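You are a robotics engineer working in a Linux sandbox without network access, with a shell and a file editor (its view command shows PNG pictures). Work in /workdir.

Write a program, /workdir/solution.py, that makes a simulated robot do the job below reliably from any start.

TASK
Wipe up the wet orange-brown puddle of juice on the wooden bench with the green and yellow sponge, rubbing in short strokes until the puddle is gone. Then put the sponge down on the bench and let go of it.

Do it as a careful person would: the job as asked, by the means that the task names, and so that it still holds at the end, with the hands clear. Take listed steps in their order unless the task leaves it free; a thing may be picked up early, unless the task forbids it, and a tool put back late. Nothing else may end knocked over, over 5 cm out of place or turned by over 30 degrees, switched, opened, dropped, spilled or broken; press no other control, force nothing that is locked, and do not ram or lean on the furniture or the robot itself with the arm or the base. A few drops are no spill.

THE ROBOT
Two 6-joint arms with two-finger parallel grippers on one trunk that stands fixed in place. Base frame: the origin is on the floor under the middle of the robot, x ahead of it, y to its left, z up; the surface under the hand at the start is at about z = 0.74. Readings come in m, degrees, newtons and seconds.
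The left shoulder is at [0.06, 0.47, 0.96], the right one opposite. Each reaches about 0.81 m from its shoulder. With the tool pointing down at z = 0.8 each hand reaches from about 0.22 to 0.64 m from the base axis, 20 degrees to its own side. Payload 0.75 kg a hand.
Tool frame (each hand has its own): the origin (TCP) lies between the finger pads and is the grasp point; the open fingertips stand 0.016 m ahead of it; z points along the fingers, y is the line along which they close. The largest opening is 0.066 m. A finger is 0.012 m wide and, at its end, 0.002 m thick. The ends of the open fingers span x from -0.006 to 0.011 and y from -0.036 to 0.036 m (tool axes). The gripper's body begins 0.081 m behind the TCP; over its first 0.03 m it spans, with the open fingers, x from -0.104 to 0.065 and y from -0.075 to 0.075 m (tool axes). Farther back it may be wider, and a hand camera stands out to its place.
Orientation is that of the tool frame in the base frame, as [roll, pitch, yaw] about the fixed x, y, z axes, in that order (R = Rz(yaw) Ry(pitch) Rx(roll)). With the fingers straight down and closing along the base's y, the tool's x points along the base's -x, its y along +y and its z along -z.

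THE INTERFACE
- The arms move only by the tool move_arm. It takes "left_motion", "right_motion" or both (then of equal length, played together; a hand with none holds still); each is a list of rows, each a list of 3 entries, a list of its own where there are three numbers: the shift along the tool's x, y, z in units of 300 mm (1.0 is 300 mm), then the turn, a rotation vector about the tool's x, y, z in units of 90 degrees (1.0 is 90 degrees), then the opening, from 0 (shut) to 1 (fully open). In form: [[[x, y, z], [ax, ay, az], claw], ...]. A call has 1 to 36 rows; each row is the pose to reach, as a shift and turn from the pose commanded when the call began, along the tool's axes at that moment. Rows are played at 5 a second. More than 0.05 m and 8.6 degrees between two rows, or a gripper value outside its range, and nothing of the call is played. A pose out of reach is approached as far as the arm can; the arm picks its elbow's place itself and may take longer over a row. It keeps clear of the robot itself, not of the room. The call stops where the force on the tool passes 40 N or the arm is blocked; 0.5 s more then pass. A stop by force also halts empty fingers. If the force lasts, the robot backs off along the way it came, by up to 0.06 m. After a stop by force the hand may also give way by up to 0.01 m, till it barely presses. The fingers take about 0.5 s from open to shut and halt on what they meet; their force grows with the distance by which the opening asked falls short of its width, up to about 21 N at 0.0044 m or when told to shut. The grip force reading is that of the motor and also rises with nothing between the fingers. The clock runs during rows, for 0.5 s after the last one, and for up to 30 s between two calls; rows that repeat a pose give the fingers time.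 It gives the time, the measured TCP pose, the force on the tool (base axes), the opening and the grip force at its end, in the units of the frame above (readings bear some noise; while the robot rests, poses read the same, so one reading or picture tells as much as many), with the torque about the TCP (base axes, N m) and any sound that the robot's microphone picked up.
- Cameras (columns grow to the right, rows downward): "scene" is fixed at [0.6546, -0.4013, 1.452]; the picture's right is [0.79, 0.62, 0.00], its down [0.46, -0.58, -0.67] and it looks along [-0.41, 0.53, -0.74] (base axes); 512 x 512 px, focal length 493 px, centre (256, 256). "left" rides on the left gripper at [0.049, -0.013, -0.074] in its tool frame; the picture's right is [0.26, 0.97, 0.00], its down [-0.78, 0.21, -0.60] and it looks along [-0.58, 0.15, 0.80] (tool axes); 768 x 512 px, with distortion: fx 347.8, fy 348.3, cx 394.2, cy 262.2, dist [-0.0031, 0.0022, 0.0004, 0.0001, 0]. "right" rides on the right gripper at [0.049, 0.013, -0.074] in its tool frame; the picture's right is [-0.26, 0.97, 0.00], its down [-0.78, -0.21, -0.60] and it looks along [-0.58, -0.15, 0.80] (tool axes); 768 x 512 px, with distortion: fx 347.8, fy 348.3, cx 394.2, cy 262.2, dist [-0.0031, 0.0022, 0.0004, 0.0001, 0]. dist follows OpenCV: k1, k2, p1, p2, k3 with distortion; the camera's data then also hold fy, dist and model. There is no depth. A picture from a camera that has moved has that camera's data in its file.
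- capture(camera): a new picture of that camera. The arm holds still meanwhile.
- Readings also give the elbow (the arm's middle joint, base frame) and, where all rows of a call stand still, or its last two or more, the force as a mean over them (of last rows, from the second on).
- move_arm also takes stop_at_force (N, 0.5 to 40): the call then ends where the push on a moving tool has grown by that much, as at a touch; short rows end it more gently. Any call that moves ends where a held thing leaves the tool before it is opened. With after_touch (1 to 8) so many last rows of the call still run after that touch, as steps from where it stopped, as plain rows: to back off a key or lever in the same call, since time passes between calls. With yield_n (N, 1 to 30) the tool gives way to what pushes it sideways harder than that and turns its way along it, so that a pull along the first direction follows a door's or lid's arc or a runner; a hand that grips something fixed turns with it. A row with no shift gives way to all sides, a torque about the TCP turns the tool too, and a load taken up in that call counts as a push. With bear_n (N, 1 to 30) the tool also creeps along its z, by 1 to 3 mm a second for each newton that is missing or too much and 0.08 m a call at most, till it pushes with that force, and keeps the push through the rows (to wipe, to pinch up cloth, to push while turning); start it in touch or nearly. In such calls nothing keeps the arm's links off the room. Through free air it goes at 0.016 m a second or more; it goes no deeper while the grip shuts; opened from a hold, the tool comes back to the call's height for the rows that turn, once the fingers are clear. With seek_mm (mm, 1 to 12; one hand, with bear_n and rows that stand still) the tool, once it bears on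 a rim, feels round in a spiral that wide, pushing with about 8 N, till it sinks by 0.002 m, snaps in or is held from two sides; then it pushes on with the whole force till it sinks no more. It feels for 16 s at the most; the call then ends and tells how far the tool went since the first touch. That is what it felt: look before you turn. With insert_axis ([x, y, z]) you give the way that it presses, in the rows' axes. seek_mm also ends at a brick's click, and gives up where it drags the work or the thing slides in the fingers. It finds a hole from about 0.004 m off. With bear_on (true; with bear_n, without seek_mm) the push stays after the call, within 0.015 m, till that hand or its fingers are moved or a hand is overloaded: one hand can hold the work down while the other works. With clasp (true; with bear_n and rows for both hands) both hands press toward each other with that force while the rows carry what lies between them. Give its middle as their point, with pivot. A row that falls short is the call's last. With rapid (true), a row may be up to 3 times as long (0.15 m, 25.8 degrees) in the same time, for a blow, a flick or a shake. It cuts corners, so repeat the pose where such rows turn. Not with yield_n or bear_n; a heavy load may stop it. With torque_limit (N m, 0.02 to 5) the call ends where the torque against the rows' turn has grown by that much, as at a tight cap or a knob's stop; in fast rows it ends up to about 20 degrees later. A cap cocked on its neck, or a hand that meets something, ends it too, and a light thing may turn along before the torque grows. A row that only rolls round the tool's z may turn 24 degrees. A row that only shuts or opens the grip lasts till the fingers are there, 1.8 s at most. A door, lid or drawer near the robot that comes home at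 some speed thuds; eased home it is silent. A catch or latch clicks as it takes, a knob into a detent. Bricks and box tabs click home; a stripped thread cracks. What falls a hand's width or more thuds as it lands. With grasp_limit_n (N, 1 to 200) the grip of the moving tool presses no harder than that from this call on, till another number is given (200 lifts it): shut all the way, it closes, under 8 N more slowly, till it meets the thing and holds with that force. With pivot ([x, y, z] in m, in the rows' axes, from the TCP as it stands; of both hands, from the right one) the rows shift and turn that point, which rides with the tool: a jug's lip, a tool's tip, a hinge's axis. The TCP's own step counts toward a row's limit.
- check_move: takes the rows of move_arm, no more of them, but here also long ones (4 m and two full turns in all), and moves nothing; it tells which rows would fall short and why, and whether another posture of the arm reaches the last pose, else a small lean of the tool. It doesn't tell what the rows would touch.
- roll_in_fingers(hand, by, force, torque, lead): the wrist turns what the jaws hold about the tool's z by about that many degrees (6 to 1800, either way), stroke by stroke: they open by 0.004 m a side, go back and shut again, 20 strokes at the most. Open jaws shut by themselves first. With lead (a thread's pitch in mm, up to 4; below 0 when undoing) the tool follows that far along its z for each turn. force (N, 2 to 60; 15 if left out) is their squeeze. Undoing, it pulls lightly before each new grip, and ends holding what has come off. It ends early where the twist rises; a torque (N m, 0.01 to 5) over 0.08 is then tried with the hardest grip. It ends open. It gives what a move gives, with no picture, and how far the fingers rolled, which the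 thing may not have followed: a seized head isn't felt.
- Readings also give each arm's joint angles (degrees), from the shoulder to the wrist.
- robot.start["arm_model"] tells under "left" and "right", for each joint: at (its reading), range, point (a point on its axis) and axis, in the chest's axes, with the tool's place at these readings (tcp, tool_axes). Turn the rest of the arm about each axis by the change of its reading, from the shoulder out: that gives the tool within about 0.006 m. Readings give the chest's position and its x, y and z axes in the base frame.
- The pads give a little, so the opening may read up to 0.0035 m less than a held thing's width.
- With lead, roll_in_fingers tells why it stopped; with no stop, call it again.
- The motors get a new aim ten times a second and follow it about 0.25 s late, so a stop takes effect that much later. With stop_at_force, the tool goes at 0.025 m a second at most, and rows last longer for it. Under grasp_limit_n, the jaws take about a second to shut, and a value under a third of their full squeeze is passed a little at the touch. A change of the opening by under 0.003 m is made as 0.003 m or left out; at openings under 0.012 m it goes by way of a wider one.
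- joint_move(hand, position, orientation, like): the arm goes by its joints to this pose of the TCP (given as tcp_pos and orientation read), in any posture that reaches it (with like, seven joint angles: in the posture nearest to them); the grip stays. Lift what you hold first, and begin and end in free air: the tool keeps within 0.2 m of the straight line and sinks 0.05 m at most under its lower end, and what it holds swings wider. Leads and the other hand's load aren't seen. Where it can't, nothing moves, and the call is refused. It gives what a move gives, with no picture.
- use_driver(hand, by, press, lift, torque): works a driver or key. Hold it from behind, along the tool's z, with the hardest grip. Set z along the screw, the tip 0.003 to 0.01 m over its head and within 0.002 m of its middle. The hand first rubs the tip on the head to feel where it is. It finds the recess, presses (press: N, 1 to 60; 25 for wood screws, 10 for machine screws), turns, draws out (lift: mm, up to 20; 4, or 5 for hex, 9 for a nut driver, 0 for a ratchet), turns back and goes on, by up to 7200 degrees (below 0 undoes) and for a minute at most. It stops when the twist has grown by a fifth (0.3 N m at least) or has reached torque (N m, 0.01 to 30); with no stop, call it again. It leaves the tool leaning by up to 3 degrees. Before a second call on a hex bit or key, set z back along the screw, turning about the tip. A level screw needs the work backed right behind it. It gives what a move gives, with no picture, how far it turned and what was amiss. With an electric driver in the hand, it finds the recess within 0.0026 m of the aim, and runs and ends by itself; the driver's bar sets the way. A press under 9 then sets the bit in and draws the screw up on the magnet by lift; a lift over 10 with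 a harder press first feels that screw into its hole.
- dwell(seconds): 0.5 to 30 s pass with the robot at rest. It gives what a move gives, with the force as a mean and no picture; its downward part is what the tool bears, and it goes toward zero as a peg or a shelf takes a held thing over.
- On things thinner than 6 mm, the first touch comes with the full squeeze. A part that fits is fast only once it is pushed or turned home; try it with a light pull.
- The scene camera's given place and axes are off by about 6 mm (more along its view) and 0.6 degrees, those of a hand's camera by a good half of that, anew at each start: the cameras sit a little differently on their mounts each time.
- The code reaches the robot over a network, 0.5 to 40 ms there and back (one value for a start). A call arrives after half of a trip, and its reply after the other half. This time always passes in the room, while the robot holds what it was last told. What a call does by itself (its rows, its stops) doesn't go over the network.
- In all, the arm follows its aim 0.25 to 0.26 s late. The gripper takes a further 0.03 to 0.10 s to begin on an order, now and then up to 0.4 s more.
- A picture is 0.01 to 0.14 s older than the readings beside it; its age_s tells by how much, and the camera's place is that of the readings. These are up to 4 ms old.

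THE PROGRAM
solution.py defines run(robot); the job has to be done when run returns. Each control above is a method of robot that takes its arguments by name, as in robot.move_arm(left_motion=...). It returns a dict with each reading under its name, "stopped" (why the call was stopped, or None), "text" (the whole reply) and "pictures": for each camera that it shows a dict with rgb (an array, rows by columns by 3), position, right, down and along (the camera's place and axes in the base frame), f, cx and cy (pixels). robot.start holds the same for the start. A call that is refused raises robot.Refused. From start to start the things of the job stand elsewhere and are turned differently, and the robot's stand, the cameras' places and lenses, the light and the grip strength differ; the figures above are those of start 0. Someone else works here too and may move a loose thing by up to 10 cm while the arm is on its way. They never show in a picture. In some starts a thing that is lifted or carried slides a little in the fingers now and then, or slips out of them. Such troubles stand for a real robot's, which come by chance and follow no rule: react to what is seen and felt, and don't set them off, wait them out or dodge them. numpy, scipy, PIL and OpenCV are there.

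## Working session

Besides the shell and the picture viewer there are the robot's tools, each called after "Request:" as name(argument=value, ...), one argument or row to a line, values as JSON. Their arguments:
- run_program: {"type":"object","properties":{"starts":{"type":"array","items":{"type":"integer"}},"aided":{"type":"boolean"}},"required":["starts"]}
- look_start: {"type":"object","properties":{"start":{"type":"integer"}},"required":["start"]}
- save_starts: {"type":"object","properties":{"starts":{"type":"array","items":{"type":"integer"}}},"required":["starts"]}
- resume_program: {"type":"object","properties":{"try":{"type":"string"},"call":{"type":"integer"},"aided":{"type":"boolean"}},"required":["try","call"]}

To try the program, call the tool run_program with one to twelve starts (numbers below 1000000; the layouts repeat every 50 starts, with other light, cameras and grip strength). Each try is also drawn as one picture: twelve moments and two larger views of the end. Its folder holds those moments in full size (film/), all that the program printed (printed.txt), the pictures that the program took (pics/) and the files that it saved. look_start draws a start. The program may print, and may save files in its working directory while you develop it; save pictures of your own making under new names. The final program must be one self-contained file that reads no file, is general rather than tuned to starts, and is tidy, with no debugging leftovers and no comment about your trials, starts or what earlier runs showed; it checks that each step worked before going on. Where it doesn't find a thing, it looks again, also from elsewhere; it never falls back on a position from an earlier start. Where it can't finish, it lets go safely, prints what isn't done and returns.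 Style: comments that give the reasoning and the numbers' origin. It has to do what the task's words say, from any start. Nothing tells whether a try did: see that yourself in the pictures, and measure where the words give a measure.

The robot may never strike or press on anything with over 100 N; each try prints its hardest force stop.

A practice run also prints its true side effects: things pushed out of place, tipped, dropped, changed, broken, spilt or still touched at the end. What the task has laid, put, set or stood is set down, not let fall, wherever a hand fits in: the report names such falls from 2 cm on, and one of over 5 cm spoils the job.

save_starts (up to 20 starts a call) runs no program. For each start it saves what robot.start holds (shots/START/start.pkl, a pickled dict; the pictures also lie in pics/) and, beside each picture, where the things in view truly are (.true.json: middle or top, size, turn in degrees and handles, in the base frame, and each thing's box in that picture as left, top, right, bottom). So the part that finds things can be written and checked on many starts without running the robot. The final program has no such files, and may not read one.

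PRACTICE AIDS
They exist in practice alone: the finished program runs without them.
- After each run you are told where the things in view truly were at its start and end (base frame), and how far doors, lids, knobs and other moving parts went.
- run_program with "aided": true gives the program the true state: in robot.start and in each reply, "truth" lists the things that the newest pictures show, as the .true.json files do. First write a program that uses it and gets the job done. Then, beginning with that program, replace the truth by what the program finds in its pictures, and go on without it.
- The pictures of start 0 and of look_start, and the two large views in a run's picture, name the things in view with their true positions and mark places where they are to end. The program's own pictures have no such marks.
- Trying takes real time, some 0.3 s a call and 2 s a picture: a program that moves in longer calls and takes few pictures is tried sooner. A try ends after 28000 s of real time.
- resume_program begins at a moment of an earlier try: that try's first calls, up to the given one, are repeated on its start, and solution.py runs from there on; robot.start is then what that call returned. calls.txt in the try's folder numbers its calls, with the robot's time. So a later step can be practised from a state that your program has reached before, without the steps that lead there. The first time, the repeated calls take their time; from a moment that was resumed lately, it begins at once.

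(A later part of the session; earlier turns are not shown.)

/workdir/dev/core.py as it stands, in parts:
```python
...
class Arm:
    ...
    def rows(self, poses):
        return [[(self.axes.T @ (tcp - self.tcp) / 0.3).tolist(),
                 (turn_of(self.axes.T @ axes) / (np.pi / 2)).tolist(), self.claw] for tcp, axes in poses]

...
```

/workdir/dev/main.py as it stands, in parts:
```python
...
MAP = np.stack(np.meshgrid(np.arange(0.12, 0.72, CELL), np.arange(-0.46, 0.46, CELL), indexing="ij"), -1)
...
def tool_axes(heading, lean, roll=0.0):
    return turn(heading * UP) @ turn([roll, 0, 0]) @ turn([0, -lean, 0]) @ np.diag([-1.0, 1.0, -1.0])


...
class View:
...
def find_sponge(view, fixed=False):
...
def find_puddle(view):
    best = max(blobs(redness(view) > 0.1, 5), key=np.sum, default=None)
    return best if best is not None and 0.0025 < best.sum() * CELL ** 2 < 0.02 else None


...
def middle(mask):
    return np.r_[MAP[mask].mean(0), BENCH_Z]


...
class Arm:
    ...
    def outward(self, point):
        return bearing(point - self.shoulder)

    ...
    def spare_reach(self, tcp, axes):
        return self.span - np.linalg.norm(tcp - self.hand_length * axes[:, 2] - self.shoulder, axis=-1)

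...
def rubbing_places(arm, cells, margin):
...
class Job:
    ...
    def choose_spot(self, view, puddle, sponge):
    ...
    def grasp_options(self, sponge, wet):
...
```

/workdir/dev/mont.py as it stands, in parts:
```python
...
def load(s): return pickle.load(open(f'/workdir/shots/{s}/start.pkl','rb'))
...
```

```bash
cd /workdir; cat runs/013_start4/log.txt | cut -c1-190; ls runs/013_start4; head -80 runs/013_start4/calls.txt | cut -c1-150
```

```text
  mount left [-3.8 -5.  -2.6] 1.00
puddle [502.  107.1 740. ] 5144 ref (array([505.2, 119.4, 740. ]), 4972) spot [300.   0. 772.]
grasp left top [283.9 -36.6 772. ] swing -3 lean 5 wipes True
  hover  #2 q 1.00 tips [-39.7 -29.3  85.1] roll 4.3 yaw 3.2 n [ 2.7 -4.1] top [298.7 -37.1 765.8] z 866.6
  down   #3 q 1.00 tips [-16.9 -18.8  45.1] roll 7.2 yaw -0.1 n [ 2.1 -4.5] top [297.7 -37.7 766.2] z 826.0
  down   #4 q 1.00 tips [ -8.8 -18.2  24.4] roll 8.3 yaw -0.6 n [ 2.1 -4.2] top [296.9 -39.  766.6] z 805.7
  down   #5 q 1.00 tips [ -0.5 -14.1  15.5] roll 8.7 yaw -0.5 n [ 2.3 -3.8] top [296.7 -38.4 766.8] z 797.1
  down   #6 q 1.00 tips [ 0.9 -5.5 12. ] roll 8.4 yaw -0.3 n [ 2.6 -4.1] top [295.7 -38.1 766.1] z 793.4
  diag   #7 q 1.00 tips [-1.  -1.3  6.4] roll 7.8 yaw -0.4 n [ 2.6 -4.7] top [295.  -38.2 765.8] z 787.9
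  diag   #8 q 0.98 tips [-1.9  0.   2.7] roll 7.9 yaw -0.3 n [ 2.7 -4.6] top [294.7 -38.  765.8] z 784.3
  diag   #9 q 0.99 tips [-2.   0.5 -1.3] roll 8.1 yaw -0.0 n [ 2.8 -4.4] top [296.  -37.7 765.7] z 780.4
  diag   #10 q 0.97 tips [-2.1  0.4 -5.7] roll 7.9 yaw 0.5 n [ 2.5 -4.6] top [300.  -35.9 766.1] z 776.3
  diag   #11 q 0.97 tips [-2.3  0.5 -9.9] roll 7.2 yaw 1.2 n [ 2.4 -5.2] top [301.7 -35.7 766.1] z 772.2
  in     #12 q 0.99 tips [ -1.5   0.2 -19.9] roll 1.2 yaw 0.0 n [ 2.5 -4.4] top [302.4 -34.3 764.4] z 760.7
  STOP   t 23.0 tcp [304.1 -34.2 760.4] F [ 1.7 -3.1 -0.1] gap 46.2 grip 5.0 stopped in row 2 (left hand): the held thing left the tool; the commanded pose is now the measured one
  shut   t 24.3 tcp [304.1 -34.2 760.5] F [ 1.6 -2.7 -0.4] gap 46.2 grip 5.9 
rub 6 places [467.9 122.7 532.   96.1]
  carry  t 25.5 tcp [302.1 -29.8 760.7] F [ 3.7 -7.2 -7.3] gap 46.2 grip 5.2 
  carry  t 26.6 tcp [302.9 -30.9 771.2] F [ 1.  -0.4 -9. ] gap 46.2 grip 4.7 
  carry  t 29.7 tcp [464.  115.9 777.5] F [-4.1  2.4 -5.8] gap 46.2 grip 5.6 
  carry  t 31.2 tcp [468.8 112.  779.8] F [-11.9  11.7   2.4] gap 46.2 grip 5.3 
  carry  t 32.7 tcp [467.9 113.4 769.2] F [ 1.5 -3.   4.7] gap 46.2 grip 5.6 
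  touch  t 34.5 tcp [468.3 113.5 762.2] F [-2.7  1.4  7. ] gap 46.5 grip 5.1 
  STOP   t 38.3 tcp [463.  112.8 758. ] F [ 8.2 -6.8  1.3] gap 46.0 grip 4.9 stopped in row 16 (left hand): the held thing left the tool; the commanded pose is now the measured one
  rub    t 38.3 tcp [463.  112.8 758. ] F [ 8.2 -6.8  1.3] gap 46.0 grip 4.9 stopped in row 16 (left hand): the held thing left the tool; the commanded pose is now the measured one
  STOP   t 42.4 tcp [466.4 109.9 754.5] F [ 7.5 -7.7  1.2] gap 46.0 grip 5.0 stopped in row 15 (left hand): the held thing left the tool; the commanded pose is now the measured one
  rub    t 42.4 tcp [466.4 109.9 754.5] F [ 7.5 -7.7  1.2] gap 46.0 grip 5.0 stopped in row 15 (left hand): the held thing left the tool; the commanded pose is now the measured one
  rub    t 46.0 tcp [469.3 114.  755.2] F [-2.8 -2.   8.4] gap 45.5 grip 5.8 
  STOP   t 48.2 tcp [486.4 140.4 755.5] F [ 9.9 -9.8  1.1] gap 45.5 grip 5.6 stopped in row 9 (left hand): the held thing left the tool; the commanded pose is now the measured one
  rub    t 48.2 tcp [486.4 140.4 755.5] F [ 9.9 -9.8  1.1] gap 45.5 grip 5.6 stopped in row 9 (left hand): the held thing left the tool; the commanded pose is now the measured one
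  STOP   t 50.5 tcp [488.5 139.2 755.6] F [ 3.2 -6.9  1.3] gap 45.5 grip 5.2 stopped in row 9 (left hand): the held thing left the tool; the commanded pose is now the measured one
  rub    t 50.5 tcp [488.5 139.2 755.6] F [ 3.2 -6.9  1.3] gap 45.5 grip 5.2 stopped in row 9 (left hand): the held thing left the tool; the commanded pose is now the measured one
  STOP   t 52.8 tcp [490.6 143.6 755.8] F [-1.5 -1.8  1.5] gap 45.5 grip 6.0 stopped in row 9 (left hand): the held thing left the tool; the commanded pose is now the measured one
  rub    t 52.8 tcp [490.6 143.6 755.8] F [-1.5 -1.8  1.5] gap 45.5 grip 6.0 stopped in row 9 (left hand): the held thing left the tool; the commanded pose is now the measured one
  STOP   t 56.5 tcp [516.3 119.2 755.4] F [ 10.1 -12.6   0.2] gap 45.5 grip 5.6 stopped in row 17 (left hand): the held thing left the tool; the commanded pose is now the measured one
  rub    t 56.5 tcp [516.3 119.2 755.4] F [ 10.1 -12.6   0.2] gap 45.5 grip 5.6 stopped in row 17 (left hand): the held thing left the tool; the commanded pose is now the measured one
  STOP   t 58.8 tcp [521.  126.3 755.6] F [ 6.3 -8.1  1.3] gap 45.5 grip 5.6 stopped in row 9 (left hand): the held thing left the tool; the commanded pose is now the measured one
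  rub    t 58.8 tcp [521.  126.3 755.6] F [ 6.3 -8.1  1.3] gap 45.5 grip 5.6 stopped in row 9 (left hand): the held thing left the tool; the commanded pose is now the measured one
  STOP   t 61.2 tcp [523.6 128.  755.5] F [ 12.6 -12.    2. ] gap 45.5 grip 5.9 stopped in row 10 (left hand): the held thing left the tool; the commanded pose is now the measured one
  rub    t 61.2 tcp [523.6 128.  755.5] F [ 12.6 -12.    2. ] gap 45.5 grip 5.9 stopped in row 10 (left hand): the held thing left the tool; the commanded pose is now the measured one
  rub    t 65.3 tcp [498.2  96.6 754.9] F [ 2.4 -4.9  8. ] gap 45.5 grip 5.9 
  STOP   t 68.4 tcp [519.9  81.3 753.6] F [ 1.8 -3.2  1.2] gap 45.5 grip 5.7 stopped in row 13 (left hand): the held thing left the tool; the commanded pose is now the measured one
  rub    t 68.4 tcp [519.9  81.3 753.6] F [ 1.8 -3.2  1.2] gap 45.5 grip 5.7 stopped in row 13 (left hand): the held thing left the tool; the commanded pose is now the measured one
  STOP   t 71.4 tcp [523.7  73.7 753.7] F [ 17.8 -17.1   0.8] gap 45.5 grip 5.7 stopped in row 13 (left hand): the held thing left the tool; the commanded pose is now the measured one
  rub    t 71.4 tcp [523.7  73.7 753.7] F [ 17.8 -17.1   0.8] gap 45.5 grip 5.7 stopped in row 13 (left hand): the held thing left the tool; the commanded pose is now the measured one
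  STOP   t 74.0 tcp [526.4  76.6 754.6] F [11.1 -9.   0.7] gap 45.5 grip 5.4 stopped in row 11 (left hand): the held thing left the tool; the commanded pose is now the measured one
  rub    t 74.0 tcp [526.4  76.6 754.6] F [11.1 -9.   0.7] gap 45.5 grip 5.4 stopped in row 11 (left hand): the held thing left the tool; the commanded pose is now the measured one
  STOP   t 76.1 tcp [537.7  93.  755. ] F [ 8.4 -9.   0.7] gap 45.5 grip 5.4 stopped in row 8 (left hand): the held thing left the tool; the commanded pose is now the measured one
  rub    t 76.1 tcp [537.7  93.  755. ] F [ 8.4 -9.   0.7] gap 45.5 grip 5.4 stopped in row 8 (left hand): the held thing left the tool; the commanded pose is now the measured one
  STOP   t 78.4 tcp [540.   95.4 755.2] F [ 13.1 -14.3   0.5] gap 45.5 grip 5.7 stopped in row 9 (left hand): the held thing left the tool; the commanded pose is now the measured one
  rub    t 78.4 tcp [540.   95.4 755.2] F [ 13.1 -14.3   0.5] gap 45.5 grip 5.7 stopped in row 9 (left hand): the held thing left the tool; the commanded pose is now the measured one
  STOP   t 80.8 tcp [539.9  96.6 755. ] F [ 21.  -20.    0.9] gap 45.8 grip 6.4 stopped in row 9 (left hand): the held thing left the tool; the commanded pose is now the measured one
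  rub    t 80.8 tcp [539.9  96.6 755. ] F [ 21.  -20.    0.9] gap 45.8 grip 6.4 stopped in row 9 (left hand): the held thing left the tool; the commanded pose is now the measured one
  carry  t 82.1 tcp [540.1 103.8 759.4] F [ 24.8 -21.8  -8.5] gap 45.5 grip 5.8 
  carry  t 83.5 tcp [541.7 100.3 777.1] F [10.  -8.2 -5.7] gap 45.5 grip 5.6 
  carry  t 87.0 tcp [303.7   3.7 774.4] F [  9.8 -19.   -6.6] gap 45.5 grip 5.4 
left 0.14 [] max 0.029 mean 0.009 nan 0.40
  carry  t 88.5 tcp [304.8   0.6 774.8] F [ 2.3 -5.5 -1.1] gap 45.5 grip 6.2 
  carry  t 89.8 tcp [304.5   0.7 769.6] F [ 1.2 -0.6  2.8] gap 45.5 grip 5.8 
  touch  t 91.6 tcp [304.7  -0.  769.1] F [0.5 0.9 3.8] gap 45.5 grip 5.4 
  open   #13 q 0.95 tips [ -2.5  -0.9 -14.3] roll 2.6 yaw -0.9 n [ 1.9 -4.3] top [305.2   0.5 765.2] z 767.1
  out    #14 q 0.95 tips [-10.2  -0.7 -22.7] roll -0.0 yaw -0.1 n [ 1.6 -4.6] top [303.5   0.6 764.4] z 758.2
  out    #15 q 0.91 tips [-23.   -0.7 -22.3] roll -0.4 yaw 3.7 n [ 1.6 -4.8] top [298.7   9.7 764.3] z 758.8
  out    #16 q 0.95 tips [-30.7  -0.4 -15.8] roll 0.9 yaw 3.0 n [ 2.9 -4.1] top [294.7  20.  763.9] z 765.8
  out    #17 q 0.96 tips [-48.6   0.8 -12.1] roll 1.1 yaw 1.3 n [ 1.6 -2.9] top [292.   21.2 763.4] z 768.9
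  out    #18 q 1.00 tips [-69.    2.7 -12.3] roll -0.0 yaw -0.0 n [ 1.7 -3. ] top [289.2  20.8 762.6] z 768.6
  lies   #19 q 1.00 tips [-78.7  -1.1 116.5] roll -0.4 yaw -1.4 n [ 4.1 -3.3] top [299.5  28.5 763. ] z 900.6
left 0.07 [] max 0.033 mean 0.000 nan 0.00
END wiped True 106.9
calls.txt
film
film.png
log.txt
pics
printed.txt
red20.npz
scene12.npz
solution.py
1 2.1 s move_arm
2 4.2 s move_arm
3 4.3 s capture
4 4.5 s check_move
5 7.0 s move_arm
6 7.1 s capture
7 8.9 s move_arm
8 8.9 s capture
9 10.3 s move_arm
10 10.3 s capture
11 11.9 s move_arm
12 12.0 s capture
13 13.3 s move_arm
14 13.4 s capture
15 14.6 s move_arm
16 14.6 s capture
17 15.8 s move_arm
18 15.9 s capture
19 17.1 s move_arm
20 17.1 s capture
21 18.3 s move_arm
22 18.3 s capture
23 19.5 s move_arm
24 19.6 s capture
25 21.3 s move_arm
26 21.4 s capture
27 23.0 s move_arm
28 24.3 s move_arm
29 25.5 s move_arm
30 26.6 s move_arm
31 29.7 s move_arm
32 31.2 s move_arm
33 32.7 s move_arm
34 34.5 s move_arm
35 38.3 s move_arm
36 42.4 s move_arm
37 46.0 s move_arm
38 48.2 s move_arm
39 50.5 s move_arm
40 52.8 s move_arm
41 56.5 s move_arm
42 58.8 s move_arm
43 61.2 s move_arm
44 65.3 s move_arm
45 68.4 s move_arm
46 71.4 s move_arm
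47 74.0 s move_arm
48 76.1 s move_arm
49 78.4 s move_arm
50 80.8 s move_arm
51 82.1 s move_arm
52 83.5 s move_arm
53 87.0 s move_arm
54 87.0 s capture
55 88.5 s move_arm
56 89.8 s move_arm
57 91.6 s move_arm
58 93.1 s move_arm
59 93.1 s capture
60 94.3 s move_arm
61 94.4 s capture
62 96.0 s move_arm
63 96.0 s capture
64 97.7 s move_arm
65 97.7 s capture
66 99.3 s move_arm
67 99.3 s capture
68 100.9 s move_arm
69 101.0 s capture
70 102.8 s move_arm
71 102.8 s capture
72 104.8 s move_arm
73 104.9 s capture
74 106.9 s move_arm
```

View /workdir/runs/013_start4/film.png

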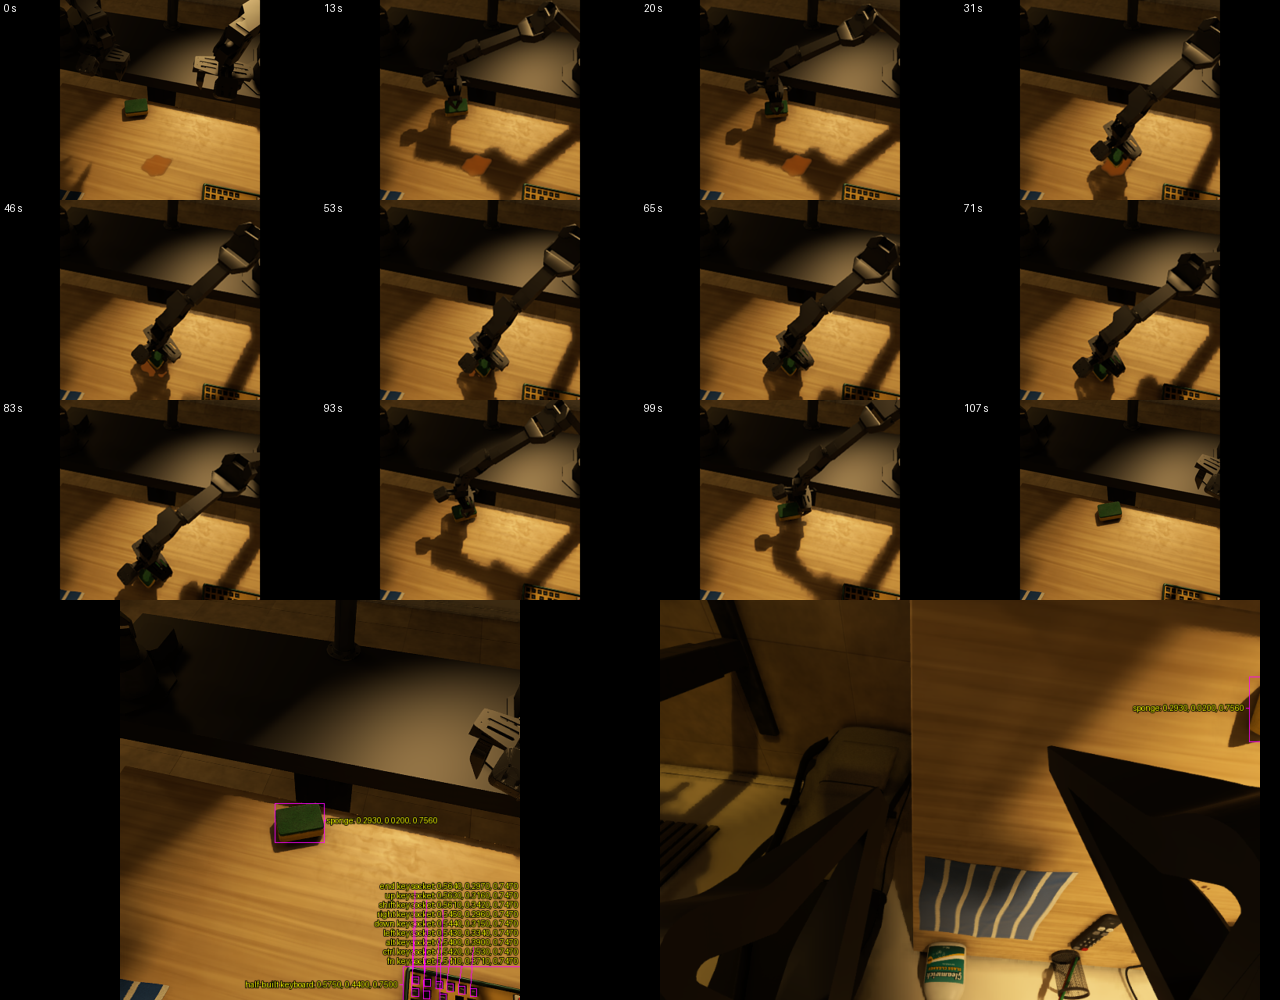

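```bash
cd /workdir/dev; cat > t8.py <<'EOF'
import pickle, numpy as np, os, sys
os.chdir('/tmp')
sys.path.insert(0,'/workdir/dev')
import main as M
class R: pass
for s in range(40):
    r=R(); r.start=pickle.load(open(f'/workdir/shots/{s}/start.pkl','rb'))
    job=M.Job(r)
    v=M.View(r.start['pictures']['scene'])
    sp,pu=M.find_sponge(v,True),M.find_puddle(v)
    wet=M.MAP[pu]
    far=np.array(M.rubbing_places(job.left,wet,M.MARGIN)[0])+(M.BENCH_Z+M.HEIGHT)*M.UP
    sparel=[job.left.spare_reach(far,M.tool_axes(job.left.outward(far.mean(0)),np.radians(l))).min()*1000 for l in (5,15,25)]
    if sp is None: print(s,'no sponge'); continue
    spot=job.choose_spot(v,pu,sp)
    d=np.linalg.norm(wet-spot[:2],axis=1).min()
    o=job.grasp_options(sp,wet)[0]
    print(s,'puddle',(M.middle(pu)*1000).round()[:2],'spare',np.round(sparel),'spot d %.0f'%(d*1000),'sponge',(sp.top*1000).round()[:2],o[0].hand,round(np.degrees(o[2])),o[3])
EOF
python3 t8.py
```

```text
0 puddle [501. 123.] spare [30. 64. 97.] spot d 198 sponge [281. -96.] left 15 True
1 puddle [395. 148.] spare [127. 161. 194.] spot d 139 sponge [403. -39.] right 5 False
2 puddle [447. 158.] spare [ 94. 129. 161.] spot d 181 sponge [ 355. -109.] left 25 True
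3 puddle [402.  90.] spare [ 80. 114. 147.] spot d 102 sponge [ 463. -134.] right 5 False
4 puddle [502. 107.] spare [21. 56. 88.] spot d 192 sponge [284. -37.] left 5 True
5 puddle [398. 104.] spare [ 92. 126. 159.] spot d 108 sponge [ 247. -164.] right 5 False
6 puddle [448. 111.] spare [ 63.  98. 130.] spot d 148 sponge [495.  -9.] left 25 True
7 puddle [442. 107.] spare [ 63.  98. 130.] spot d 142 sponge [ 514. -110.] right 5 False
8 puddle [406.  52.] spare [ 47.  81. 114.] spot d 100 sponge [ 323. -273.] right 5 False
9 puddle [407. 119.] spare [ 97. 131. 164.] spot d 125 sponge [ 413. -165.] right 5 False
10 puddle [396.  93.] spare [ 87. 121. 154.] spot d 100 sponge [281. -45.] left 5 True
11 puddle [459. 100.] spare [ 46.  81. 113.] spot d 151 sponge [408. -15.] left 15 True
12 puddle [390.  61.] spare [ 63.  97. 130.] spot d 99 sponge [ 362. -220.] right 5 False
13 puddle [405. 102.] spare [ 85. 119. 152.] spot d 112 sponge [ 378. -125.] right 5 False
14 puddle [402.  66.] spare [ 60.  95. 127.] spot d 100 sponge [ 407. -128.] right 5 False
15 puddle [406. 152.] spare [120. 154. 187.] spot d 149 sponge [419.   3.] right 15 False
16 puddle [449.  44.] spare [14. 48. 81.] spot d 118 sponge [ 324. -162.] right 5 False
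17 puddle [411.  99.] spare [ 81. 115. 148.] spot d 115 sponge [ 473. -108.] right 5 False
18 puddle [439. 159.] spare [102. 136. 169.] spot d 177 sponge [484.  37.] left 15 True
19 puddle [454. 156.] spare [ 91. 125. 158.] spot d 186 sponge [264.  69.] left 5 True
20 puddle [441. 123.] spare [ 73. 108. 140.] spot d 151 sponge [ 452. -144.] right 5 False
21 puddle [404.  60.] spare [ 53.  87. 120.] spot d 100 sponge [433. -84.] right 5 False
22 puddle [397. 105.] spare [ 92. 126. 159.] spot d 108 sponge [344. -92.] left 25 True
23 puddle [402. 108.] spare [ 91. 125. 158.] spot d 113 sponge [ 357. -184.] right 5 False
24 puddle [396. 165.] spare [137. 171. 204.] spot d 151 sponge [437. -91.] right 5 False
25 puddle [412. 103.] spare [ 83. 117. 150.] spot d 117 sponge [ 414. -130.] right 5 False
26 puddle [400. 119.] spare [100. 134. 167.] spot d 120 sponge [ 403. -160.] right 5 False
27 puddle [412.  50.] spare [ 41.  76. 108.] spot d 100 sponge [269. -75.] left 15 True
28 puddle [401. 114.] spare [ 97. 131. 164.] spot d 117 sponge [ 239. -164.] right 5 False
29 puddle [404. 145.] spare [119. 153. 186.] spot d 142 sponge [280.   8.] left 5 True
30 puddle [403. 111.] spare [ 94. 128. 161.] spot d 116 sponge [358. -29.] left 5 True
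31 puddle [406. 169.] spare [132. 167. 199.] spot d 162 sponge [279. 119.] left 5 True
32 puddle [464.  57.] spare [12. 46. 79.] spot d 135 sponge [ 396. -155.] right 5 False
33 puddle [405. 117.] spare [ 98. 133. 165.] spot d 123 sponge [457. -22.] left 25 True
34 puddle [400.  61.] spare [ 57.  91. 124.] spot d 100 sponge [ 393. -183.] right 5 False
35 puddle [458. 151.] spare [ 83. 118. 150.] spot d 185 sponge [255. -41.] left 5 True
36 puddle [409. 100.] spare [ 82. 117. 149.] spot d 115 sponge [312.  30.] left 5 True
37 puddle [421.  99.] spare [ 73. 107. 140.] spot d 120 sponge [ 391. -213.] right 5 False
38 puddle [406. 106.] spare [ 90. 124. 157.] spot d 116 sponge [ 448. -142.] right 5 False
39 puddle [393. 103.] spare [ 93. 127. 160.] spot d 103 sponge [ 383. -177.] right 5 False
```

```bash
cd /workdir; for d in runs/012_* runs/013_*; do echo -n "$(basename $d) rubstops $(grep -c '^  rub.*left the tool' $d/log.txt) other $(grep '^  STOP' $d/log.txt | grep -vc 'left the tool') "; grep "^puddle" $d/log.txt | cut -c1-30; done
```

```text
012_start0 rubstops 0 other 0 puddle [501.  123.1 740. ] 559
012_start1 rubstops 0 other 0 puddle [394.8 148.  740. ] 505
012_start17 rubstops 0 other 0 puddle [410.9  99.  740. ] 509
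012_start19 rubstops 0 other 0 puddle [454.3 155.6 740. ] 457
012_start2 rubstops 0 other 0 puddle [447.1 157.6 740. ] 523
012_start3 rubstops 0 other 0 puddle [401.7  89.8 740. ] 492
012_start5 rubstops 0 other 0 puddle [397.8 104.2 740. ] 534
012_start6 rubstops 0 other 0 puddle [447.9 110.9 740. ] 526
013_start10 rubstops 0 other 0 puddle [396.  93. 740.] 4804 r
013_start11 rubstops 0 other 0 puddle [459.3 100.2 740. ] 536
013_start12 rubstops 0 other 0 puddle [390.3  60.8 740. ] 527
013_start13 rubstops 1 other 0 puddle [405.1 102.1 740. ] 532
013_start3 rubstops 0 other 0 puddle [401.7  89.8 740. ] 492
013_start4 rubstops 14 other 0 puddle [502.  107.1 740. ] 514
013_start7 rubstops 0 other 0 puddle [442.2 106.8 740. ] 533
013_start9 rubstops 0 other 0 puddle [406.5 118.5 740. ] 520
```

```bash
cd /workdir/dev; cp main.py main_v2.py; cat > final.py <<'EOF'
"""Wipe up a puddle of juice with a sponge, then lay the sponge down on the bench.

The puddle lies on the robot's left, so the left hand wipes. If that hand cannot take the sponge
where it lies, the right hand first brings it to a free spot that both reach. The sponge is only
2 mm narrower than the open fingers, far less than the arm's error, so the fingers go on and off it
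in small steps, each measured by the hand's camera. The job ends when the sponge is seen lying flat
and pictures show no juice where the puddle was.

Lengths are in metres, angles in radians and places in the base frame, unless a comment says otherwise.
"""
import re
from collections import Counter, namedtuple
from contextlib import suppress
from functools import partial

import cv2
import numpy as np
from scipy.ndimage import distance_transform_edt, map_coordinates
from scipy.spatial.transform import Rotation as Rot

UP = np.array([0.0, 0.0, 1.0])
BENCH_Z = 0.74  # the given height of the surface

# The sponge as it measures in the pictures: its size, its corners' radius, its green pad's thickness.
LENGTH, WIDTH, HEIGHT = 0.094, 0.064, 0.032
CORNER, PAD = 0.0075, 0.006

# Tool frame: the outline that the open finger on the +y side shows to the hand's camera, and the point
# midway between the fingertips. The tips stand 0.016 ahead of the TCP and half the opening to the side.
FINGER = np.array([[0.0128, 0.0425, -0.004], [0.0092, 0.0327, 0.016],
                   [-0.0011, 0.0326, 0.016], [-0.0113, 0.0353, -0.014]])
TIPS = np.array([0.004, 0.0, 0.016])

# The part of the bench that the arms can work on, in cells about as large as the scene camera's pixels.
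CELL = 0.002
MAP = np.stack(np.meshgrid(np.arange(0.12, 0.72, CELL), np.arange(-0.46, 0.46, CELL), indexing="ij"), -1)

ROLL = np.radians(8)  # puts one fingertip 9 mm below the other, across the opening of 66 mm
DEPTH = 0.018         # the fingertips go just past the sponge's middle and stay 14 mm off the bench
SQUEEZE = 0.68        # an opening of 45 mm: the foam gives by a third and pushes back with about 5 N
CARRY = 0.015         # lift in transit: more than the arm's sag of 10 mm, and no fall if the sponge slips
STROKE = 0.06         # a short stroke, about the sponge's own width
MARGIN = 0.025        # rubbed all round the juice: the scene camera's 6 mm + 0.6 degrees, and the arm's error
ATTEMPTS = 12         # the job takes one or two grips; the others are for slips and a moved sponge

# The middle of the sponge's top face; its axes (along, across, up) as columns; the share of its outline seen.
Sponge = namedtuple("Sponge", "top axes support")


class NotHeld(Exception):
    """The sponge is not, or no longer, squeezed between the fingers."""


class Stuck(Exception):
    """The job cannot be taken further; the message says why."""


# ---------------------------------------------------------------------------------------- geometry

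def turn(vector):
    return Rot.from_rotvec(vector).as_matrix()


def turn_of(matrix):
    return Rot.from_matrix(matrix).as_rotvec()


def wrap(angle):
    return (angle + np.pi) % (2 * np.pi) - np.pi


def bearing(vector):
    return np.arctan2(vector[1], vector[0])


def angle_between(a, b):
    return np.arccos(np.clip(a @ b, -1, 1))


def tool_axes(heading, lean, roll=0.0):
    """Fingers down and closing across `heading`, their tips leaning ahead, the hand rolled about the heading."""
    return turn(heading * UP) @ turn([roll, 0, 0]) @ turn([0, -lean, 0]) @ np.diag([-1.0, 1.0, -1.0])


def heading_of(axes):
    return bearing(axes[:, 1]) - np.pi / 2


def middle(mask):
    return np.r_[MAP[mask].mean(0), BENCH_Z]


def distance_to(mask):
    return CELL * distance_transform_edt(~mask)


# ---------------------------------------------------------------------------------------- pictures

class View:
    """A picture with its camera. The given distortion moves no point by more than a pixel and is left out."""

    def __init__(self, picture):
        self.rgb = picture["rgb"].astype(np.float32)
        self.place = np.array(picture["position"], float)
        self.axes = Rot.from_matrix(np.c_[picture["right"], picture["down"], picture["along"]]).as_matrix()
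        self.focal = np.array([picture["f"], picture.get("fy", picture["f"])])
        self.centre = np.array([picture["cx"], picture["cy"]])

    def project(self, points):
        local = (points - self.place) @ self.axes
        return self.centre + self.focal * local[..., :2] / np.maximum(local[..., 2:], 1e-3)

    def from_above(self, z):
        """The picture laid onto the map at height z, where flat things at that height have their true shape."""
        uv = self.project(np.dstack([MAP, np.full(MAP.shape[:2], z)])).astype(np.float32)
        return cv2.remap(self.rgb, uv[..., 0], uv[..., 1], cv2.INTER_LINEAR)


def sample(image, uv):
    return map_coordinates(image, [uv[..., 1], uv[..., 0]], order=1, cval=np.nan)


def brightness(rgb):
    """Logarithmic, so that an edge is as strong in shade as in light. The small offset stills the grain."""
    return cv2.GaussianBlur(np.log(rgb[..., 0] + 6), (0, 0), 1.0)


def greenness(rgb):
    """Above zero on the sponge's pad, below it on wood, juice and yellow foam, however bright the light."""
    r, g, _ = cv2.split(rgb)
    return cv2.GaussianBlur((g - r) / (g + r + 4), (0, 0), 1.2)


def blobs(mask, smallest):
    """The connected patches of a mask, without what is thinner than `smallest` cells."""
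    opened = cv2.morphologyEx(mask.astype(np.uint8), cv2.MORPH_OPEN, np.ones((smallest, smallest), np.uint8))
    count, labels = cv2.connectedComponents(opened)
    return [labels == k for k in range(1, count)]


def normals(tangents):
    return np.c_[tangents[:, 1], -tangents[:, 0]] / np.linalg.norm(tangents, axis=1, keepdims=True)


def find_edges(read, uv, outward, reach):
    """Look `reach` pixels to both sides of an outline for the steepest rise over 4 pixels (a blurred edge).

    Gives the edges' places, their rise, and which of the lines looked along lie inside the picture.
    """
    steps = np.arange(-reach - 2, reach + 2.01, 0.5)
    values = read(uv[:, None] + steps[:, None] * outward[:, None])
    rise, steps = np.nan_to_num(values[:, 8:] - values[:, :-8]), steps[4:-4]
    top = rise.max(1)
    # The middle of the peak places the edge more finely than its highest sample does.
    weight = np.clip(rise - 0.6 * top[:, None], 0, None) * (abs(steps - steps[rise.argmax(1), None]) <= 3)
    offset = (weight * steps).sum(1) / (weight.sum(1) + 1e-9)
    return uv + offset[:, None] * outward, top, np.isfinite(values).all(1)


def fit_outline(outline, start, spread, reaches):
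    """Draw a model's outline onto the picture's edges, searching ever closer to it (Gauss-Newton).

    `spread` is how far each parameter may be expected to lie from `start`. Gives the parameters and the
    share of the outline that has an edge within 2 pixels; a quarter of it may lie outside the picture.
    """
    x = start.copy()
    for reach in reaches:
        model, outward, read = outline(x, reach)
        edges, rise, inside = find_edges(read, model(x), outward, reach)
        seen = inside & (rise > 0.12)  # less than that is grain, of the wood or of the camera

        def miss(x):
            return ((model(x) - edges) * outward).sum(1)

        for k in range(4):
            r = miss(x)
            slope = np.stack([miss(x + 1e-5 * e) - r for e in np.eye(len(x))], 1) / 1e-5
            # An edge counts as good to 1.8 pixels (0.3 = 1 / 1.8^2); far ones are other things' and fade out.
            weight = 0.3 * seen / (1 + (r / max(0.7, reach / (2 + 2 * k))) ** 2)
            x = x - np.linalg.solve(slope.T @ (weight[:, None] * slope) + np.diag(spread ** -2.0),
                                    slope.T @ (weight * r) + (x - start) / spread ** 2)
    return x, np.sum(seen & (abs(miss(x)) < 2)) / max(inside.sum(), 0.75 * len(inside))


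def fit_fingers(view, tcp, axes):
    """How far (tool frame) the hand's camera sits from its given place, told by the dark open fingers.

    With that shift, fingers and sponge are measured in one picture, and the arm's own error drops out.
    """
    read = partial(sample, brightness(view.rgb))
    points, along = [], []
    for side in (1, -1):
        corners = FINGER * [1, side, 1]
        for a, b in zip(corners[:-1], corners[1:]):
            points += [a + t * (b - a) for t in np.linspace(0.15, 0.85, 14)]
            along += [side * (a - b)] * 14
    points, along = np.array(points), np.array(along)

    def model(shift):
        return view.project(tcp + (points - shift) @ axes.T)

    # Begin at the shift with the best contrast, out to three times the mount's given error of about 4 mm.
    outward = normals(model(-0.01 * along) - model(0))
    steps = np.arange(-0.012, 0.0121, 0.001)
    shifts = np.stack(np.meshgrid(steps, steps, steps[::2]), -1).reshape(-1, 1, 3)
    uv, out = model(shifts)[:, ::2], 3 * outward[::2]
    contrast = np.clip(read(uv + out) - read(uv - out), -0.5, 0.6).sum(1)
    return fit_outline(lambda shift, reach: (model, outward, read), shifts[np.nanargmax(contrast), 0],
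                       np.full(3, 0.01), (6, 3))


# ---------------------------------------------------------------------------------------- seeing the sponge

def pad_corners():
    """Points round the upper and the lower rim of the green pad, in the sponge's frame."""
    arcs = []
    for k, signs in enumerate(((1, 1), (-1, 1), (-1, -1), (1, -1))):
        angles = np.radians(np.arange(0, 91, 15) + 90 * k)
        arcs.append(signs * (np.array([LENGTH, WIDTH]) / 2 - CORNER)
                    + CORNER * np.c_[np.cos(angles), np.sin(angles)])
    ring = np.vstack(arcs)
    return np.vstack([np.c_[ring, np.full(len(ring), z)] for z in (0, -PAD)])


def fit_sponge(view, top, axes, spread, reaches):
    """The sponge's full pose from the outline of its pad; the known size stands in for the missing depth."""
    body, green, light = pad_corners(), greenness(view.rgb), brightness(view.rgb)

    def pixels(x, points):
        return view.project(top + x[:3] + points @ (turn(x[3:]) @ axes).T)

    def outline(x, reach):
        uv = pixels(x, body)
        hull = cv2.convexHull(uv.astype(np.float32), returnPoints=False)[:, 0]
        hull = np.r_[hull, hull[0]]
        sides = np.diff(uv[hull], axis=0)
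        way = np.r_[0, np.cumsum(np.linalg.norm(sides, axis=1))]
        at = (np.arange(160) + 0.5) / 160 * way[-1]
        points = np.stack([np.interp(at, way, column) for column in body[hull].T], 1)
        outward = normals(sides[np.searchsorted(way, at) - 1])
        # Where the pad's flank shows as a band, it is too dark to have a colour; there the outline is
        # the step in brightness to the yellow foam below. Elsewhere it is where the green ends.
        band = ((pixels(x, points) - pixels(x, points * [1, 1, 0])) * outward).sum(1, keepdims=True)
        flank = band > max(2.5, reach / 2)
        return (partial(pixels, points=points), outward,
                lambda uv: np.where(flank, 0.5 * sample(light, uv), -sample(green, uv)))

    x, support = fit_outline(outline, np.zeros(6), np.array(spread), reaches)
    return Sponge(top + x[:3], turn(x[3:]) @ axes, support)


def green_patches(view):
    """Middle and heading of green, box-shaped patches of roughly the pad's size, whole or partly hidden."""
    rgb = cv2.blur(view.from_above(BENCH_Z + HEIGHT), (2, 2))
    found = []
    # Blue things have more green than red, too; but their blue exceeds their green, while the pad's is under half.
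    for blob in blobs((greenness(rgb) > 0.02) & (rgb[..., 2] < 0.75 * rgb[..., 1]), 5):
        area = blob.sum() * CELL ** 2
        if not 0.3 < area / (LENGTH * WIDTH) < 2.0:
            continue
        box = cv2.boxPoints(cv2.minAreaRect((1000 * MAP[blob]).astype(np.float32))) / 1000
        short, long = sorted((box[1] - box[0], box[2] - box[1]), key=np.linalg.norm)
        if np.linalg.norm(long) < 1.6 * LENGTH and area > 0.6 * np.linalg.norm(long) * np.linalg.norm(short):
            found.append((np.r_[box.mean(0), BENCH_Z + HEIGHT], bearing(long)))
    return found


def find_sponge(view, fixed=False):
    """The sponge lying pad up on the bench, or None. `fixed` says that the view is the scene camera's."""
    # The fixed camera knows the level to its 0.6 degrees; a hand's camera is off by the wrist's 2 to 6.
    spread = [0.02, 0.02, 0.02, 0.005, 0.005, 0.3] if fixed else [0.02, 0.02, 0.015, 0.06, 0.06, 0.3]
    fits = []
    for top, heading in green_patches(view):
        size = view.focal[0] * WIDTH / np.linalg.norm(top - view.place)
        reaches = [max(3, round(size * share)) for share in (0.25, 0.15, 0.06, 0.03, 0.01)]
        # Of a partly hidden pad the longer side may be the sponge's width, so both ways are tried.
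        fits += [fit_sponge(view, top, turn((heading + extra) * UP), spread, reaches) for extra in (0, np.pi / 2)]
    best = max(fits, key=lambda fit: fit.support, default=None)
    if best is None or best.support < 0.6:
        return None
    if fixed:  # from so far away, the known height gives the distance better than the size does
        ray = best.top - view.place
        return best._replace(top=view.place + ray * (BENCH_Z + HEIGHT - view.place[2]) / ray[2])
    return best


def facing(sponge, heading):
    """The same sponge, with its long axis pointing the way that is nearer to `heading`."""
    ahead = sponge.axes[:, 0] @ turn(heading * UP)[:, 0] > 0
    return sponge if ahead else sponge._replace(axes=sponge.axes @ turn(np.pi * UP))


def follow_sponge(view, last):
    """The sponge near its last pose, or None. The fingers may hide up to a third of its outline."""
    fit = fit_sponge(view, last.top, last.axes, [0.01] * 3 + [0.06] * 3, (30, 15, 8, 5, 3))
    if fit.support < 0.8 and (anew := find_sponge(view)) and anew.support > fit.support:
        fit = facing(anew, bearing(last.axes[:, 0]))
    return fit if fit.support > 0.55 else None


# ---------------------------------------------------------------------------------------- seeing the juice

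def redness(view):
    """How much redder (in the log of red over green) each cell is than the wood; NaN where it is too dark.

    Lamp light and shade differ in colour, so the wood's hue is fitted as a curve over its brightness,
    in this very picture. Against that, the wood's grain stays within 0.05 and juice stands out by 0.2.
    """
    r, g, b = cv2.split(cv2.GaussianBlur(view.from_above(BENCH_Z), (0, 0), 1.0))
    light, hue = np.log(r + 2) - 4.5, np.log((g + 2) / (r + 2))
    wood = (r > 20) & (hue < -0.15) & (hue > -0.9) & (b < 0.7 * g)  # any brown or orange: mostly wood
    if wood.sum() < 1000:
        return np.full(r.shape, np.nan)
    terms = np.dstack([np.ones_like(light), light, light ** 2])
    a, y = terms[wood][::7], hue[wood][::7]
    weight = np.ones(len(y))
    for _ in range(8):  # what lies farther off the curve than the grain does loses its say
        curve = np.linalg.lstsq(a * weight[:, None], y * weight, rcond=None)[0]
        weight = (1 + ((a @ curve - y) / 0.03) ** 2) ** -0.5
    # Juice is bright even in shade; what is under a third of the lit wood is the robot or deep shadow.
    return np.where(r > 0.3 * np.percentile(r[r > 0], 95), terms @ curve - hue, np.nan)


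def find_puddle(view):
    """The map's mask of the largest patch that is half as red as juice and 6 to 16 cm across, or None."""
    best = max(blobs(redness(view) > 0.1, 5), key=np.sum, default=None)
    return best if best is not None and 0.0025 < best.sum() * CELL ** 2 < 0.02 else None


def juice_in(view, patch, level):
    """The places of spots from 4 mm on that are redder than `level`, in the patch or within 12 mm of it."""
    spots = blobs((redness(view) > level) & (distance_to(patch) < 0.012), 2)
    return MAP[np.any(spots + [np.zeros_like(patch)], axis=0)]


# ---------------------------------------------------------------------------------------- the arms

class Arm:
    """One arm with its camera.

    The arm rests up to a centimetre off its command. Each move is therefore sent as the step from the
    pose that is read to the pose that is wanted: the standing offset stays in the command and cancels.
    """

    def __init__(self, robot, hand):
        self.robot, self.hand, self.claw = robot, hand, 1.0
        self.note(robot.start)
        view = View(robot.start["pictures"][hand])
        self.mount_place = self.axes.T @ (view.place - self.tcp)
        self.mount_axes = self.axes.T @ view.axes
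        self.mount_shift, self.mount_support = np.zeros(3), 0.0
        # The arm model's joints 1, 3 and 5 are the shoulder, the elbow and the wrist.
        model = robot.start["arm_model"][hand]
        points = np.array(model["point"])
        self.shoulder = robot.start["chest position"] + points[1] @ np.array(robot.start["chest axes"])
        self.span = np.linalg.norm(points[3] - points[1]) + np.linalg.norm(points[5] - points[3])
        self.hand_length = np.linalg.norm(model["tcp"] - points[5])
        # Set with each grip: the TCP's height, and the tool's axes less their heading, with the sponge on the bench.
        self.rest_z = self.posture = None

    def note(self, reply):
        self.tcp = np.array(reply[self.hand + "_tcp_pos"])
        self.axes = Rot.from_euler("xyz", reply[self.hand + "_orientation"], degrees=True).as_matrix()
        self.grip = reply[self.hand + "_grip_force"]

    def motion(self, poses):
        """Poses as rows: along the tool's axes, in units of 0.3 m and 90 degrees."""
        return {self.hand + "_motion": [[(self.axes.T @ (tcp - self.tcp) / 0.3).tolist(),
                                         (turn_of(self.axes.T @ axes) / (np.pi / 2)).tolist(), self.claw]
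                                        for tcp, axes in poses]}

    def play(self, poses, **options):
        """Go through the poses; gives the reason if the call was stopped."""
        reply = self.robot.move_arm(**self.motion(poses), **options)
        self.note(reply)
        return reply["stopped"]

    def outward(self, point):
        """The heading from the shoulder to a point: the one at which the wrist is not twisted."""
        return bearing(point - self.shoulder)

    def line(self, start, end, step):
        """Poses along a straight line, within the 8.6 degrees of a row; the wrist never turns through its back."""
        (p, a), (q, b) = start, end
        yaw = (wrap(heading_of(b) - self.outward(q)) + self.outward(q)
               - wrap(heading_of(a) - self.outward(p)) - self.outward(p))
        rest = turn_of(turn(-yaw * UP) @ b @ a.T)
        count = int(np.ceil(max(np.linalg.norm(q - p) / step, (abs(yaw) + np.linalg.norm(rest)) / np.radians(8), 1)))
        return [(p + t * (q - p), turn(t * yaw * UP) @ turn(t * rest) @ a) for t in np.arange(1, count + 1) / count]

    def go(self, tcp, axes=None, step=0.03, settle=1):
        """Move straight to a pose, `step` a row, and stay for `settle` rows. A call holds 36 rows at most."""
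        end = tcp, self.axes if axes is None else axes
        poses = self.line((self.tcp, self.axes), end, step)
        if len(poses) + settle > 36:
            if stopped := self.play(poses[:min(len(poses) // 2, 36)]):
                return stopped
            poses = self.line((self.tcp, self.axes), end, step)[:36 - settle]
        return self.play(poses + poses[-1:] * settle)

    def spare_reach(self, tcp, axes):
        """How much farther from the shoulder the wrist could go than this pose needs."""
        return self.span - np.linalg.norm(tcp - self.hand_length * axes[:, 2] - self.shoulder, axis=-1)

    def can_reach(self, poses):
        """The robot's own word on the poses and the way there, which includes keeping clear of itself."""
        path = self.line((self.tcp, self.axes), poses[0], step=0.1)[::3] + poses
        return "every row is in reach" in self.robot.check_move(**self.motion(path))["text"]

    def set_claw(self, claw):
        """Four rows outlast the fingers' 0.5 s and their delay; a call that is cut short is given again."""
        self.claw = claw
        for _ in range(3):
            if not self.go(self.tcp, settle=3):
                return

    def rise(self):
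        """Straight up, clear of all that lies on this part of the bench, before any long move."""
        if self.tcp[2] < BENCH_Z + 0.12:
            self.go(np.r_[self.tcp[:2], BENCH_Z + 0.16])

    def park(self):
        """High up on the arm's own side, out of the way of the other arm and of the scene camera."""
        tcp = np.array([0.30, 0.36 * np.sign(self.shoulder[1]), BENCH_Z + 0.26])
        if np.linalg.norm(tcp - self.tcp) > 0.03:
            self.rise()
            self.go(tcp, tool_axes(self.outward(tcp), 0), step=0.04, settle=0)

    def look(self):
        """A picture of the hand's camera, its place corrected by the best fit of the open fingers so far."""
        view = View(self.robot.capture(camera=self.hand)["pictures"][self.hand])
        self.axes = view.axes @ self.mount_axes.T
        self.tcp = view.place - self.axes @ self.mount_place
        if self.claw == 1.0 and self.mount_support < 0.95:
            shift, support = fit_fingers(view, self.tcp, self.axes)
            if support > max(self.mount_support, 0.5):
                self.mount_shift, self.mount_support = shift, support
        view.place = view.place + self.axes @ self.mount_shift
        return view

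    def look_at(self, point):
        """The camera looks some 40 degrees ahead of the fingers: from here the point shows above their tips."""
        frame = turn(self.outward(point) * UP)
        self.rise()
        self.go(point + frame @ [-0.08, 0, 0.19], frame @ tool_axes(0, np.radians(5)), step=0.04, settle=2)
        return self.look()


# ---------------------------------------------------------------------------------------- taking the sponge

def tips_in(arm, sponge):
    """Where the point between the fingertips is: along, across and above the sponge's top."""
    return sponge.axes.T @ (arm.tcp + arm.axes @ TIPS - sponge.top)


def roll_in(arm, sponge):
    return np.arcsin(sponge.axes[:, 2] @ arm.axes[:, 1])


def skew_in(arm, sponge):
    return np.arcsin(sponge.axes[:, 0] @ arm.axes[:, 1])


def levelled(sponge):
    """The sponge truly lies level, so the tilt that it shows is the wrist's error; this turn takes it out."""
    return Rot.align_vectors([UP], [sponge.axes[:, 2]])[0].as_matrix()


def square_up(arm, sponge, shift, step):
    """Turn the fingers parallel to the sponge's sides, about their tips, and shift them in its frame."""
    axes = turn(skew_in(arm, sponge) * UP) @ turn(-roll_in(arm, sponge) * sponge.axes[:, 0]) @ arm.axes
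    arm.go(arm.tcp + (arm.axes - axes) @ TIPS + levelled(sponge) @ sponge.axes @ shift, axes, step)


def push_side(arm, top, heading):
    """The way across the sponge that leads away from the shoulder: drawing in, the soft arm would sink."""
    return 1 if turn(heading * UP)[:, 1] @ (top - arm.shoulder) > 0 else -1


def approach_point(height, lean, side):
    """The fingertips' way down, in the sponge's frame.

    Higher up they hang back, so that they hide little of the sponge. The last 25 mm slant sideways:
    no joint then reverses, which would lose millimetres in its friction.
    """
    back = 0.002 + height * np.tan(lean) + np.clip(0.5 * (height - 0.02), 0, 0.025)
    return np.array([-back, -side * (0.8 * min(height, 0.025) - 0.001), height])


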